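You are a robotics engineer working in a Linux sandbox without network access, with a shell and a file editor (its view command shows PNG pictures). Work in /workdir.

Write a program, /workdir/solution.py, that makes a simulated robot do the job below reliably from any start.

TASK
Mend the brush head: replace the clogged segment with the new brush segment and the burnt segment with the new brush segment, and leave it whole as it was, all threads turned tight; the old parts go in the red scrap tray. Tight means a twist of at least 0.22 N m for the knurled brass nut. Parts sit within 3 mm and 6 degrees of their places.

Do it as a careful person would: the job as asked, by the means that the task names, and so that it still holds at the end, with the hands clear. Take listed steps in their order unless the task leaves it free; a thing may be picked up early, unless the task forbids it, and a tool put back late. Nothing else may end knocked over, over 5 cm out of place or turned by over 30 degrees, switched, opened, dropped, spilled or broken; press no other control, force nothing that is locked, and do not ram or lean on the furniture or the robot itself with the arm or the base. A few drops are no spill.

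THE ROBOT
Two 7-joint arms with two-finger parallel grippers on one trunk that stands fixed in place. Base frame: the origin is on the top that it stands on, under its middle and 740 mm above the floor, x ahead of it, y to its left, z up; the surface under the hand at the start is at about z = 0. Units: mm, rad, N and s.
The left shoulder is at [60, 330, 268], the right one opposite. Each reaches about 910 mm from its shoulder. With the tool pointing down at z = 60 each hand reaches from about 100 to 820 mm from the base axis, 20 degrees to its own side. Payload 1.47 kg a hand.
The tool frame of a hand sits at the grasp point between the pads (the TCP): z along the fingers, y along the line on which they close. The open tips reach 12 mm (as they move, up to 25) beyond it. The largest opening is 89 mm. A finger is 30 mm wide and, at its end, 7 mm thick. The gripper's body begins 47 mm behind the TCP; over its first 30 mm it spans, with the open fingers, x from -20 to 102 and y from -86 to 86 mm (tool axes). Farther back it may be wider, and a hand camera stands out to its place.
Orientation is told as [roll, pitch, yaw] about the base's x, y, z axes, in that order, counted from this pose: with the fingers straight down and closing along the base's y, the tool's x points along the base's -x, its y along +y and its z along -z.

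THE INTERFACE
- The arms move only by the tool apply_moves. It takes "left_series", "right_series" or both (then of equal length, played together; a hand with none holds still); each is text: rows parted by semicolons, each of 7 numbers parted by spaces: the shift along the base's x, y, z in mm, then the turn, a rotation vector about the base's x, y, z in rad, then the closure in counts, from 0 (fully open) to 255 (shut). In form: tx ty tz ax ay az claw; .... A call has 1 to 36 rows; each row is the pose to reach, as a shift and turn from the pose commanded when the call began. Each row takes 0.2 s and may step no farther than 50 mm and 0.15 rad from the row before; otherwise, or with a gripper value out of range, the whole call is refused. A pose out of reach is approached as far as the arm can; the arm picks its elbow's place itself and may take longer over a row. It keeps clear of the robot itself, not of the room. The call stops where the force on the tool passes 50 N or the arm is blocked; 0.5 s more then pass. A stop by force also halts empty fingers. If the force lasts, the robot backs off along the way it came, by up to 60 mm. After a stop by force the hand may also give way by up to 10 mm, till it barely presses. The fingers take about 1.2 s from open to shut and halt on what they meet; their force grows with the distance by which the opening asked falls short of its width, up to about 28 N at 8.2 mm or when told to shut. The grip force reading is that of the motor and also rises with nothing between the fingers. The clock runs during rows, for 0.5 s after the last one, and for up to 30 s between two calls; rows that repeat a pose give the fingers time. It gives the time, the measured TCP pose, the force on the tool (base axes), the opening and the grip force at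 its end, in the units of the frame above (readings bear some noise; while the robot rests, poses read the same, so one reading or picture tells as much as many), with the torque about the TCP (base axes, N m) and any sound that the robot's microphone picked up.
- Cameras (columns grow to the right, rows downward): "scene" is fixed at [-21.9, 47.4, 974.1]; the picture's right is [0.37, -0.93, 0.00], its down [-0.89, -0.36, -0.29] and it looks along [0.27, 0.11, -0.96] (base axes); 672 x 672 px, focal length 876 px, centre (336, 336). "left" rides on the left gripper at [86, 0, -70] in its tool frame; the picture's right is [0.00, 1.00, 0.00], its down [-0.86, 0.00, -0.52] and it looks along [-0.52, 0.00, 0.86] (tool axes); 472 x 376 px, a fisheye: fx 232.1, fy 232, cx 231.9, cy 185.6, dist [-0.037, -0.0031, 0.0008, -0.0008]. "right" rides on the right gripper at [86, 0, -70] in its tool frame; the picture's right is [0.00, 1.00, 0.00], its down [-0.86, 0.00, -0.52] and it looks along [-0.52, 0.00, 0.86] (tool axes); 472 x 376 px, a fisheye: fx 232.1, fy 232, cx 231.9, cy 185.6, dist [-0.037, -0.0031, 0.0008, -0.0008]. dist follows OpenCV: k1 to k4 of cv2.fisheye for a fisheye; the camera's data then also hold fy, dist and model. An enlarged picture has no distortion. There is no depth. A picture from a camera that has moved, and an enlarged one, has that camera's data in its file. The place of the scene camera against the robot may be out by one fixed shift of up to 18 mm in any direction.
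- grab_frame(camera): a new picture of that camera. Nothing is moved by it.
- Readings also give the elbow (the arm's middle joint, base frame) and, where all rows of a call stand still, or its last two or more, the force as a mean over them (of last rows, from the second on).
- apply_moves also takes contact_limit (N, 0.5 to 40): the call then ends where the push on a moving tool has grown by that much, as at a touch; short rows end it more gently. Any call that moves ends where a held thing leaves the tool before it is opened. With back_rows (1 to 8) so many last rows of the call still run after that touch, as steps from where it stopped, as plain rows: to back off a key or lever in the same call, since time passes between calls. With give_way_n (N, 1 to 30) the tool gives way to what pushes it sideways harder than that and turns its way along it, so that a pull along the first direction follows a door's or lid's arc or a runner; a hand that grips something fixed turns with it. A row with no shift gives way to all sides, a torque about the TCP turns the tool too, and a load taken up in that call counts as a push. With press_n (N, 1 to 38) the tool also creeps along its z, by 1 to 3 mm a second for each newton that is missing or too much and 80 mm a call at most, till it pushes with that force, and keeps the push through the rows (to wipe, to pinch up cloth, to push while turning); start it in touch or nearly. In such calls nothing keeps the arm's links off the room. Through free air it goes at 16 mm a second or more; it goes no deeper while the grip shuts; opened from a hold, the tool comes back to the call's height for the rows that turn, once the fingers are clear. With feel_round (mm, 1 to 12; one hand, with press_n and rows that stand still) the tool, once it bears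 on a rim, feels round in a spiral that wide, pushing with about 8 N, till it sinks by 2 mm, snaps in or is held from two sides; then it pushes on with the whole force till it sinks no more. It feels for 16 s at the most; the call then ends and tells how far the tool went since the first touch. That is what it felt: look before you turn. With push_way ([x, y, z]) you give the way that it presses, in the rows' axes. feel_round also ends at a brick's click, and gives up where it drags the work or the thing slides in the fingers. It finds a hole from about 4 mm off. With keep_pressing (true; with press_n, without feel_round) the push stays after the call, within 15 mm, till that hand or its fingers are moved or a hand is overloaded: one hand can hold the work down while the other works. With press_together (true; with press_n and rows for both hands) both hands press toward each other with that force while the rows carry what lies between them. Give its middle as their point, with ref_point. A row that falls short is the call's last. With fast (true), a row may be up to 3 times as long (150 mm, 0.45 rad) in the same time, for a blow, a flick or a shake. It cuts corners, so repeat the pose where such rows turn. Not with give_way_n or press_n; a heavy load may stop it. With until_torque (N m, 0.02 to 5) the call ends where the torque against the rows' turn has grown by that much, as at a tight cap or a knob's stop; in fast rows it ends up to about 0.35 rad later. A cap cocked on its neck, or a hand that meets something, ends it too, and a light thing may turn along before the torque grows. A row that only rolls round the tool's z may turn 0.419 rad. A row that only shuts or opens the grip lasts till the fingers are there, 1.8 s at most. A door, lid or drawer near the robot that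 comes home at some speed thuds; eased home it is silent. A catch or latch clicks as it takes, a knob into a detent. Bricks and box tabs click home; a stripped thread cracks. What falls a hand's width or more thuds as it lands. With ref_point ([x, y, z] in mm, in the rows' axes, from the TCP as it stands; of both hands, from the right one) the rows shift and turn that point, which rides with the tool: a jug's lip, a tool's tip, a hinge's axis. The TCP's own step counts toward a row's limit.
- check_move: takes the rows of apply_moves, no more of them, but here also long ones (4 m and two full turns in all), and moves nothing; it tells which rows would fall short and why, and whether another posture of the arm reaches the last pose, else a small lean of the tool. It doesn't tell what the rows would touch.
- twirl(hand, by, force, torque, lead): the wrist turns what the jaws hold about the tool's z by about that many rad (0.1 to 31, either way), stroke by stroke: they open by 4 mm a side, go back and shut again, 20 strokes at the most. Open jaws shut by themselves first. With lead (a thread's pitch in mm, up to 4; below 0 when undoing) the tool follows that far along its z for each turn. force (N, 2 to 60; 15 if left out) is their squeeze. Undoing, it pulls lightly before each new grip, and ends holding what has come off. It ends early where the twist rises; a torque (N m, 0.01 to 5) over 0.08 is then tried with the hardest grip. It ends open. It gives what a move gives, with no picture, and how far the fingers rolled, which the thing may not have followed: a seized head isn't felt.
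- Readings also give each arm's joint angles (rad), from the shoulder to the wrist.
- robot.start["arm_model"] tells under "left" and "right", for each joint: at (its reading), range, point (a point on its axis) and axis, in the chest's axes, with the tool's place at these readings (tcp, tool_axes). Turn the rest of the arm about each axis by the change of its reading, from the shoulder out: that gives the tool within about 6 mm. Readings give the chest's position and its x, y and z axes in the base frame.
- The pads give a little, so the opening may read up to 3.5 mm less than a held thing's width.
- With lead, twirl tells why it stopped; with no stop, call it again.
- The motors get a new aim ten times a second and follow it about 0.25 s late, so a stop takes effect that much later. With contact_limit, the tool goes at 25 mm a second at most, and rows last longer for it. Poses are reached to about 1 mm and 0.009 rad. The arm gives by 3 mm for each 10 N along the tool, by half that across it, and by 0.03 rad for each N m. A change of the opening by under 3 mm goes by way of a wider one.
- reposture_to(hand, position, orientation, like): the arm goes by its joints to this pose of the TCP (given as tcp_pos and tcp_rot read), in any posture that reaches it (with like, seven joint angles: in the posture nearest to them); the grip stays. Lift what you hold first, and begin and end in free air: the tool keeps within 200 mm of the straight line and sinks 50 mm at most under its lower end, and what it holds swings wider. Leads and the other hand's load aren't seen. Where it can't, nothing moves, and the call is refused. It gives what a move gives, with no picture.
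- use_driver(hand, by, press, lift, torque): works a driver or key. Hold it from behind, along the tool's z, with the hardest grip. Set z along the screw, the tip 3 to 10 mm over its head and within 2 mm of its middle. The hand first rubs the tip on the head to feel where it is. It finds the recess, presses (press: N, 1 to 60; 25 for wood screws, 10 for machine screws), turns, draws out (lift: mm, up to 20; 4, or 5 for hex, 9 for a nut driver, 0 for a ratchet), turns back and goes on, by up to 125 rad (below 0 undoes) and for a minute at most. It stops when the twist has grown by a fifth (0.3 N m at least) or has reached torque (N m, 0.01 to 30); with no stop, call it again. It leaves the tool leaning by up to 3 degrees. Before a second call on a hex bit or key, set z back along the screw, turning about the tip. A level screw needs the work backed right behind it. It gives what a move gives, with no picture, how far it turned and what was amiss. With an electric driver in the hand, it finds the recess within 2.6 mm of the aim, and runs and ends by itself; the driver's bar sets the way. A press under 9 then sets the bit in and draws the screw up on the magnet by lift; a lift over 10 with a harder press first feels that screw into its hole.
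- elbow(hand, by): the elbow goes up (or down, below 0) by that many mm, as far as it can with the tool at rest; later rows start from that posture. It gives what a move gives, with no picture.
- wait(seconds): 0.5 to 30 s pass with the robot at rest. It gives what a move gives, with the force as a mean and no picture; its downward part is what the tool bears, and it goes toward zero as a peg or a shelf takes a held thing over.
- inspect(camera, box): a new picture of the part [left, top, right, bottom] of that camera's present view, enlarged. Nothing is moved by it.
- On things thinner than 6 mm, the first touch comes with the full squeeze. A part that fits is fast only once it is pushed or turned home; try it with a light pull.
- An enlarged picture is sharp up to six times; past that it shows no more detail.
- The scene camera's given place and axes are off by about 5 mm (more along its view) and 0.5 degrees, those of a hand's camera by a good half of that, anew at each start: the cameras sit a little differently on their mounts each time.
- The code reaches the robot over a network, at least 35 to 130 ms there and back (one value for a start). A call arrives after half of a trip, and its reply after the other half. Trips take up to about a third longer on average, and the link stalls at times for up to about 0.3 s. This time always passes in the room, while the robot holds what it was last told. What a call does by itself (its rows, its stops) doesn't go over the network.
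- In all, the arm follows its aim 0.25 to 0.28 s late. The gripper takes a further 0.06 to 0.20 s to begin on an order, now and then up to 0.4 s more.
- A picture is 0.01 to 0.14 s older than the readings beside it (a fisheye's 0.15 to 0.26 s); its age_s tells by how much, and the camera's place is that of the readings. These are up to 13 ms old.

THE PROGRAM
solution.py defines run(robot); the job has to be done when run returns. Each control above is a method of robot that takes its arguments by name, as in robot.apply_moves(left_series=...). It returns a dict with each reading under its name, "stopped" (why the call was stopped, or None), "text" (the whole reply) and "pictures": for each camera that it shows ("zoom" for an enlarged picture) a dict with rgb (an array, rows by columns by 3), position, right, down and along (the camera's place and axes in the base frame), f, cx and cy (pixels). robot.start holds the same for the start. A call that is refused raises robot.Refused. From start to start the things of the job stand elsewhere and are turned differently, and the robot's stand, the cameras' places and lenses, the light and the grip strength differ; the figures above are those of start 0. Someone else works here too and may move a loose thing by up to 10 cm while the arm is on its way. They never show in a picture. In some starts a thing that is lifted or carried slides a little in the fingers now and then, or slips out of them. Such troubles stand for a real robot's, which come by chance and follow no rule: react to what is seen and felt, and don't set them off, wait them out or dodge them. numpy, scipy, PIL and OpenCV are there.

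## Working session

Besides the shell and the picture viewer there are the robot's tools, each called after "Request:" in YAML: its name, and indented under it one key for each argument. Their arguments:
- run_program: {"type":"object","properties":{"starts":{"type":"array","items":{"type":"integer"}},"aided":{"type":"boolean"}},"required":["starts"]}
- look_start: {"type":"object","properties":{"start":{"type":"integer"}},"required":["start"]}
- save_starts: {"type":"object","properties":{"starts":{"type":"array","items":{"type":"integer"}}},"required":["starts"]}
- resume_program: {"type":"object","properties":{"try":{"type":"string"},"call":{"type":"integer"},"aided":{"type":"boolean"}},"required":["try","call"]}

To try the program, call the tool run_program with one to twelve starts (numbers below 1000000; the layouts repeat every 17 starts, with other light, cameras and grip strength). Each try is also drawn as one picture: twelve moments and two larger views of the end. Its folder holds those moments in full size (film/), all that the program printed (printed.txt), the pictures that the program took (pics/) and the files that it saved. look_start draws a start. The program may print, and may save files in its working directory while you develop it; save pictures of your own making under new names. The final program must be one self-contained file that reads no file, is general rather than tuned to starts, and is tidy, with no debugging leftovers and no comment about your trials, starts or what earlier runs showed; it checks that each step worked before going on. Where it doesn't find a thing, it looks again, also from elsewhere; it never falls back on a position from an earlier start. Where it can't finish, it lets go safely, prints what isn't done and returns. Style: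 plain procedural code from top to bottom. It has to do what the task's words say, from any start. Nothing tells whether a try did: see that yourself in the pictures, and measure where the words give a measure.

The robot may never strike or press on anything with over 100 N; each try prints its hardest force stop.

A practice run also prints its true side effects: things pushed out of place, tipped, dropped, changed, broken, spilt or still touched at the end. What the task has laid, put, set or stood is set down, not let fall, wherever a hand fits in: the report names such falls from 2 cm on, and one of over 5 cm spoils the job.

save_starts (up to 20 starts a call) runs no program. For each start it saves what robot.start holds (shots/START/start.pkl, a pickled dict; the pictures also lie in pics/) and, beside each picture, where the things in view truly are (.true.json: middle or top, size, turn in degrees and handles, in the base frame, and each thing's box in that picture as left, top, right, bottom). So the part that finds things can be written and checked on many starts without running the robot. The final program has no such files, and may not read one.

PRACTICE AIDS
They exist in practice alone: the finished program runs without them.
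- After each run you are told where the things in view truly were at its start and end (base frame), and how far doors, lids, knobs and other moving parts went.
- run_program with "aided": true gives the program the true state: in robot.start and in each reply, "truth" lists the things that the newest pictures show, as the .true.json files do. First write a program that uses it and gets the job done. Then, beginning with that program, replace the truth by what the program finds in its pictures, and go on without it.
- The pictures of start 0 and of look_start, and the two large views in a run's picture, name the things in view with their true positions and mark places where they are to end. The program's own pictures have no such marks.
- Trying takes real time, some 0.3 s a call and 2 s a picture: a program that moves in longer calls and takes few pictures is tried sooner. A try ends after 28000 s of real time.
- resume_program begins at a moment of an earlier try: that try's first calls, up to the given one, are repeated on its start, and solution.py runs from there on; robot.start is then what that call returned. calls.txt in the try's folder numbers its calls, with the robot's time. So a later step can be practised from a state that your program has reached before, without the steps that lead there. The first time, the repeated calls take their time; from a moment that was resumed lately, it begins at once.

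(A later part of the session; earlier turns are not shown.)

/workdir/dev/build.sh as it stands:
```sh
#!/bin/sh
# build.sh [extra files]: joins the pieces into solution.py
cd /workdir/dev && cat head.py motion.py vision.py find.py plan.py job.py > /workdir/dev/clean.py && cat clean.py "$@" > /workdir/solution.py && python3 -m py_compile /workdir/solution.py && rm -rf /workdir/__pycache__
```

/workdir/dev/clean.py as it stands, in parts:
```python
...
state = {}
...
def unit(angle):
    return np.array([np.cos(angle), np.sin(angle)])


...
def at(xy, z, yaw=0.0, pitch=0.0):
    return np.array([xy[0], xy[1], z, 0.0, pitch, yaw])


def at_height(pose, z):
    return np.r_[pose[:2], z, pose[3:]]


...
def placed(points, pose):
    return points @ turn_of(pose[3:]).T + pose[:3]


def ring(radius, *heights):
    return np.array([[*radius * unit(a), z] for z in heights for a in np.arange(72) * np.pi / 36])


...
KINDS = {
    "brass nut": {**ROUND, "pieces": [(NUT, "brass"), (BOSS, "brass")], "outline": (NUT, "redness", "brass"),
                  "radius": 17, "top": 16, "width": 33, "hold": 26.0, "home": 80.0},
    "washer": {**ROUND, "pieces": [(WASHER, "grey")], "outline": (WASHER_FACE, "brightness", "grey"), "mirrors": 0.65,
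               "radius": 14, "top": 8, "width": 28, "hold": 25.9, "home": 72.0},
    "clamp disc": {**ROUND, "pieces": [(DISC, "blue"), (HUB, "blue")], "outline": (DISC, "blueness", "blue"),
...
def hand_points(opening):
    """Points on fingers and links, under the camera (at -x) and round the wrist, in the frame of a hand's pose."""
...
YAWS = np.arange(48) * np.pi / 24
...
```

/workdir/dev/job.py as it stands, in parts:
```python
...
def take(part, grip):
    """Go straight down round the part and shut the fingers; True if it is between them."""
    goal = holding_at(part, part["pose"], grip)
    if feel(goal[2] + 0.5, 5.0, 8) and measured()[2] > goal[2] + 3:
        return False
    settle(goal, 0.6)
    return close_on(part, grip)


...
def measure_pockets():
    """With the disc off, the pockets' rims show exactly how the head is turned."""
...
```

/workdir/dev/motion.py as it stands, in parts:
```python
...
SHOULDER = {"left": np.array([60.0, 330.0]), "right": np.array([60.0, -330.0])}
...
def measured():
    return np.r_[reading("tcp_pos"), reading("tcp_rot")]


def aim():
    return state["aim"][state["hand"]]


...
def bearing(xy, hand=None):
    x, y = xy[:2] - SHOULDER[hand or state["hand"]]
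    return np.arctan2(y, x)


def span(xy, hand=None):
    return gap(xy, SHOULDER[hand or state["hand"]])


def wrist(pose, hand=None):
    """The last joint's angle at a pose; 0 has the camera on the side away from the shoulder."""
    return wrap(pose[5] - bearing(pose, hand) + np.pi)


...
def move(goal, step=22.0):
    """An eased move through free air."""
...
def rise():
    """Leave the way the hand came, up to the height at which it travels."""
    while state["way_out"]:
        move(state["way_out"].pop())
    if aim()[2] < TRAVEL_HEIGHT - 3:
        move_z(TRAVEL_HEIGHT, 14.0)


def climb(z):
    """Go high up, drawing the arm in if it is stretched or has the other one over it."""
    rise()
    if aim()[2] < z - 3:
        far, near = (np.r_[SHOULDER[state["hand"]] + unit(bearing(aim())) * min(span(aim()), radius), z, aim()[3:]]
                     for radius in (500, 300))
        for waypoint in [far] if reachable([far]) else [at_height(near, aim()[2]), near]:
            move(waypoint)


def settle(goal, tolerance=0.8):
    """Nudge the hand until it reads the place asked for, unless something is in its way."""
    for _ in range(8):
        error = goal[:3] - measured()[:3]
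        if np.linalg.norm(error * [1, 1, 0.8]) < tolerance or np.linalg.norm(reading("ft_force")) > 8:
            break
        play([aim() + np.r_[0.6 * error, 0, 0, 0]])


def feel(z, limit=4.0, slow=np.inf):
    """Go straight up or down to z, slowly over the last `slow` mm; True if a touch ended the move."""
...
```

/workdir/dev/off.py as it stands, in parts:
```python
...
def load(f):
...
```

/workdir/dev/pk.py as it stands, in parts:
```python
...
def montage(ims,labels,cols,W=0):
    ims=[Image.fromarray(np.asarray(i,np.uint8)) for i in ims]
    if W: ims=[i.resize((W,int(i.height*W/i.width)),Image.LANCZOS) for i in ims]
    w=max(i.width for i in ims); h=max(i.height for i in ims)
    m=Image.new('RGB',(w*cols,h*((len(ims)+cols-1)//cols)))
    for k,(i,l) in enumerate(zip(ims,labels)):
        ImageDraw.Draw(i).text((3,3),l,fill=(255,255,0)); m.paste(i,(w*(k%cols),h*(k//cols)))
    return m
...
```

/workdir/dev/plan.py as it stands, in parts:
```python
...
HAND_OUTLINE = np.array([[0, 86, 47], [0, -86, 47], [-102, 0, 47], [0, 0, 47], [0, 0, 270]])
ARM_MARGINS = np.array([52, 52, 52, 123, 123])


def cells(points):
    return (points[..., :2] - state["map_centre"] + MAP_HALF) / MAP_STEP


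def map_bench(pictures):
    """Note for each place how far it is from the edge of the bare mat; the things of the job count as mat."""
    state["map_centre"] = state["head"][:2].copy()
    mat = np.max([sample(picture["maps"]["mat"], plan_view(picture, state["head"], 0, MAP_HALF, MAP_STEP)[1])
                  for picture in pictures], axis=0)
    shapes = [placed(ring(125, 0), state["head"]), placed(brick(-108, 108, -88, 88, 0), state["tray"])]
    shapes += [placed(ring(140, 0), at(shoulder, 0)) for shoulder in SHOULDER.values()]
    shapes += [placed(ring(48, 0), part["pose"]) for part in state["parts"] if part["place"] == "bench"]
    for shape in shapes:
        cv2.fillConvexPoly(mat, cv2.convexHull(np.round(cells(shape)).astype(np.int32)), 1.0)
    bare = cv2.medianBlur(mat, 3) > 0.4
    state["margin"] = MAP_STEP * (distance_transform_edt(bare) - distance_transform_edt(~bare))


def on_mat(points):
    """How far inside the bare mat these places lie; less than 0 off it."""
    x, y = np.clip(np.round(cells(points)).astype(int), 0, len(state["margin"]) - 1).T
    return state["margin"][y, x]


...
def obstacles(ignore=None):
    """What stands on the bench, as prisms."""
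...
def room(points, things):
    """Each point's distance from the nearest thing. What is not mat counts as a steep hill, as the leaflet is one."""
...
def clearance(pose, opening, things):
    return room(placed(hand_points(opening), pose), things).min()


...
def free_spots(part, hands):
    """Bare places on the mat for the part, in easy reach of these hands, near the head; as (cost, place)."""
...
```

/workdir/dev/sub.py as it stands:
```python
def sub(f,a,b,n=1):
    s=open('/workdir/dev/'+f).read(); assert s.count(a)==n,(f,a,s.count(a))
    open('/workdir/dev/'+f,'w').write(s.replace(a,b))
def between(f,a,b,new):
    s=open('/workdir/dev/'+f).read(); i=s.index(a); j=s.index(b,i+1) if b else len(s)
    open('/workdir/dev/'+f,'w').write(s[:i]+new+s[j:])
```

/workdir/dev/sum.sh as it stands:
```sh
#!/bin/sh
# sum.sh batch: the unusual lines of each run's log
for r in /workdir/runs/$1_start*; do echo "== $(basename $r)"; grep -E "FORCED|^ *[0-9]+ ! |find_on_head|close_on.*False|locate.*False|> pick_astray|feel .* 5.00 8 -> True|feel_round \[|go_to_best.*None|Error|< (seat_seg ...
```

View /workdir/pics/a.png

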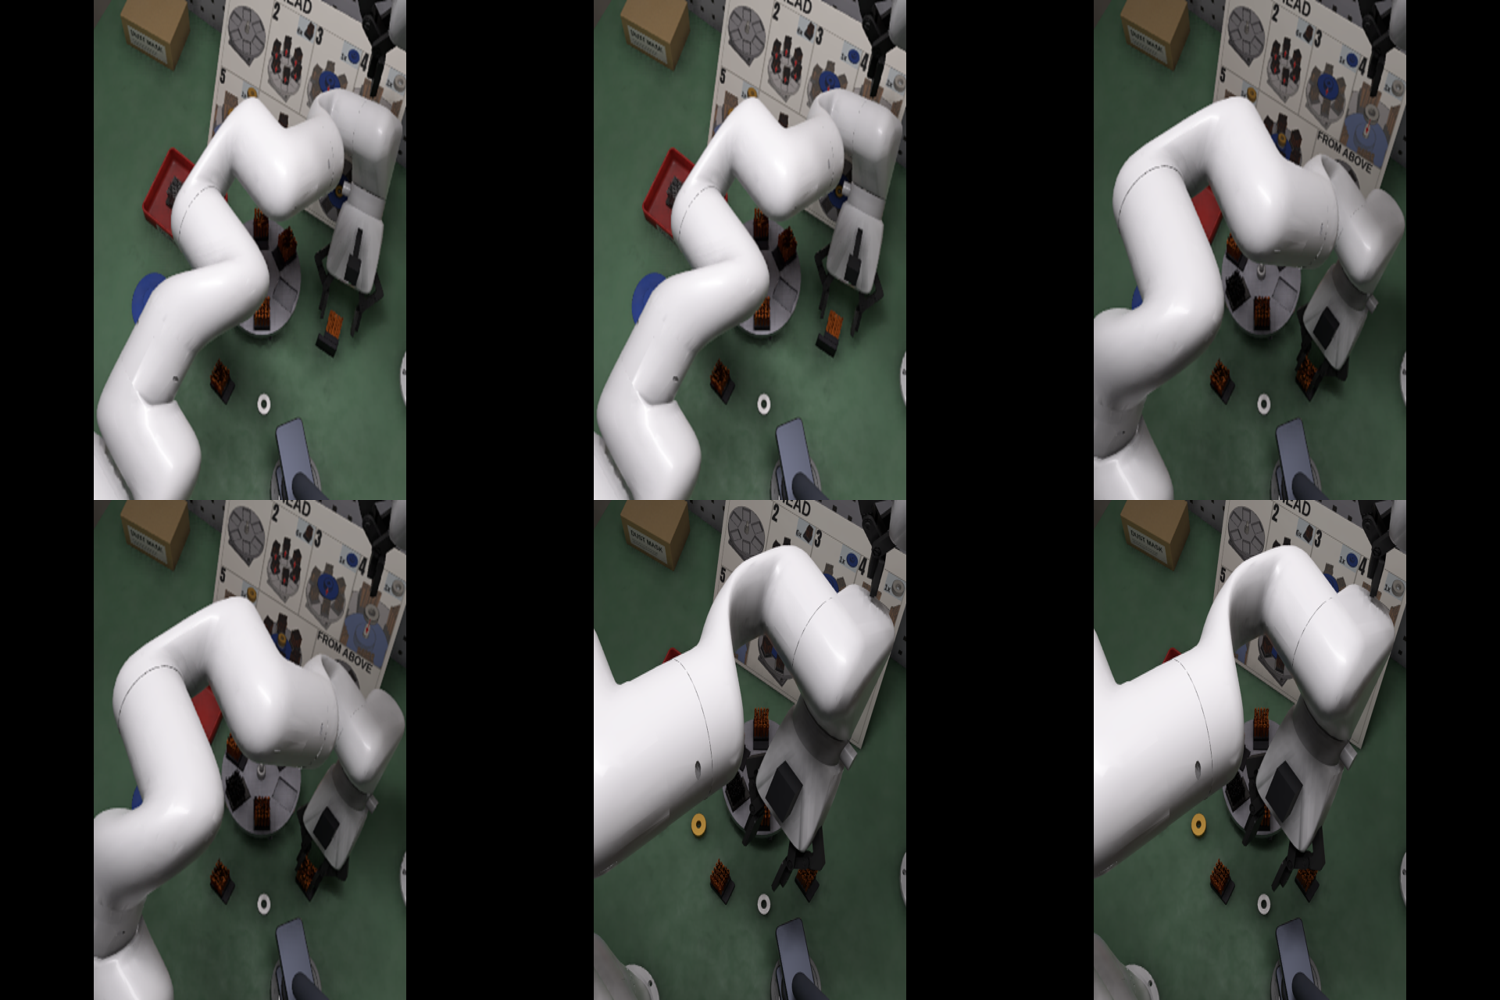

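```bash
cd /workdir/dev; python3 - <<'E'
from sub import *
sub('plan.py','''    return room(placed(hand_points(opening), pose), things).min()
''','''    """The hand's distance from the nearest thing; a slanted wrist also has to stay over the bare mat."""
    free = room(placed(hand_points(opening), pose), things).min()
    return min(free, on_mat(placed(WRIST, pose)).min()) if abs(pose[4]) > 0.5 else free
''')
sub('plan.py','''ARM_MARGINS = np.array([52, 52, 52, 123, 123])
''','''ARM_MARGINS = np.array([52, 52, 52, 123, 123])
WRIST = ring(50, 150, 250, 350)[::6]
''')
sub('job.py','''    if feel(goal[2] + 0.5, 5.0, 8) and measured()[2] > goal[2] + 3:
        return False
''','''    touched = feel(goal[2] + 0.5, 5.0, 8)
    if measured()[2] > goal[2] + (3 if touched else 6):
        return False
''')
between('motion.py','def climb(z):','def settle','''def climb(z):
    """Go high up, drawing the arm in or setting the hand upright if it is stretched or has the other arm over it."""
    rise()
    if aim()[2] < z - 3:
        routes = []
        for angles, radius in product((aim()[3:], (0, 0, aim()[5])), (500, 300)):
            top = np.r_[SHOULDER[state["hand"]] + unit(bearing(aim())) * min(span(aim()), radius), z, angles]
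            routes.append([top] if radius == 500 else [at_height(top, aim()[2]), top])
        for waypoint in next(filter(reachable, routes), routes[-1]):
            move(waypoint)


''')
E
./build.sh; cat > t11.py <<'E'
exec(open('/workdir/dev/off.py').read())
import matplotlib; 
E
cat > t11.py <<'E'
exec(open('/workdir/dev/off.py').read())
ims,labs=[],[]
for run in sorted(glob.glob(R+'036_start*'))+[R+'040_start102']:
    f=sorted(glob.glob(run+'/s*measure_pockets.pkl'))
    if not f: continue
    d=pickle.load(open(f[0],'rb')); state.update(d['state'])
    for q in state['parts']: q.update(KINDS[q['name']])
    part=state['parts'][0]; things=obstacles(part); n=[0,0,0,0]
    for cost,xy in free_spots(part,(state['main'],)):
        for yaw in YAWS[::4]:
            for k,pitch in enumerate((0.95,-0.62)):
                pose=at(xy,35,yaw,pitch)
                if abs(wrist(pose))<1.8 and room(placed(hand_points(50),pose),things).min()>3:
                    n[2*k]+=1; n[2*k+1]+=int(clearance(pose,50,things)>3)
    print(run[-9:],state['head'][:2],n)
    im=np.dstack([(state['margin']>0)*200]*3).astype(np.uint8)
    for p,c in [(state['head'],(255,0,0)),*[(s,(0,0,255)) for s in SHOULDER.values()]]: cv2.circle(im,tuple(np.round(cells(p)).astype(int).tolist()),20,c,2)
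    ims.append(im); labs.append(run[-9:])
montage(ims,labs,5).save('/workdir/pics/a.png')
E
python3 t11.py
```

```text
start6001 [265.15 250.31] [54, 32, 40, 22]
start6002 [434.29 131.04] [46, 33, 34, 23]
start6003 [435.9  131.61] [53, 38, 44, 35]
start6004 [265.27 250.06] [43, 28, 32, 15]
start6005 [398.48  95.19] [54, 37, 40, 32]
start6006 [434.29 130.41] [49, 35, 37, 25]
start6007 [363.5   60.86] [27, 18, 22, 15]
start6008 [364.18  60.76] [48, 29, 42, 29]
start6009 [293.32 -10.94] [37, 13, 43, 27]
start6010 [ 364.61 -130.43] [50, 37, 46, 26]
start6011 [435.57 130.93] [45, 31, 35, 26]
start6012 [434.4  130.66] [45, 34, 44, 33]
_start102 [264.43 250.  ] [49, 29, 36, 19]
```

View /workdir/pics/a.png

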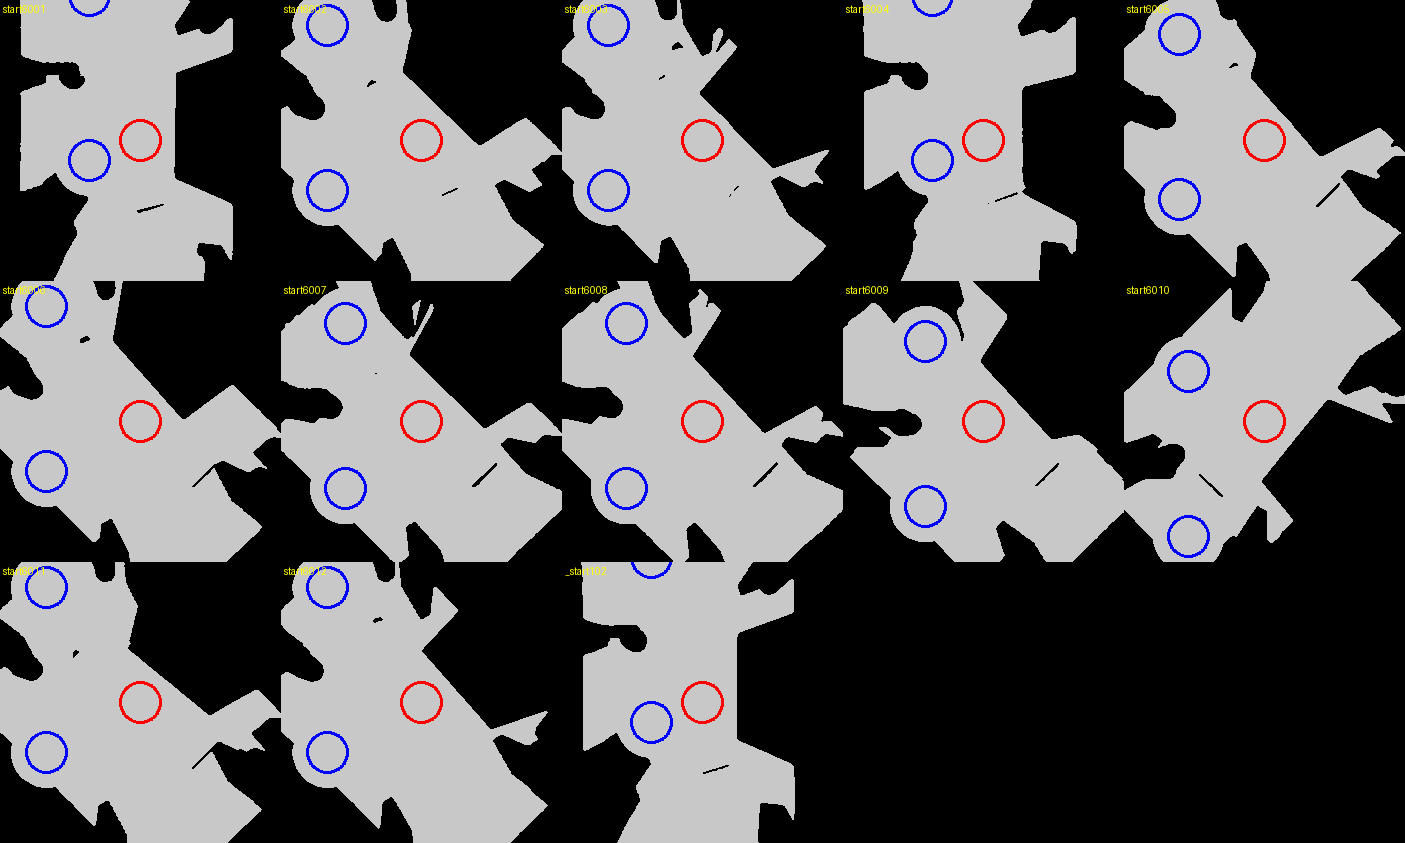

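```bash
cd /workdir/dev; python3 - <<'E'
from sub import *
sub('plan.py','bare = cv2.medianBlur(mat, 3) > 0.4','bare = cv2.morphologyEx(cv2.medianBlur(mat, 3), cv2.MORPH_CLOSE, np.ones((5, 5))) > 0.4')
E
sed -i 's/|force on the tool passed"/|force on the tool passed|> pull_clear|leant|blocked"/' sum.sh; ./build.sh debug.py drops.py
```

```text
(no output)
```

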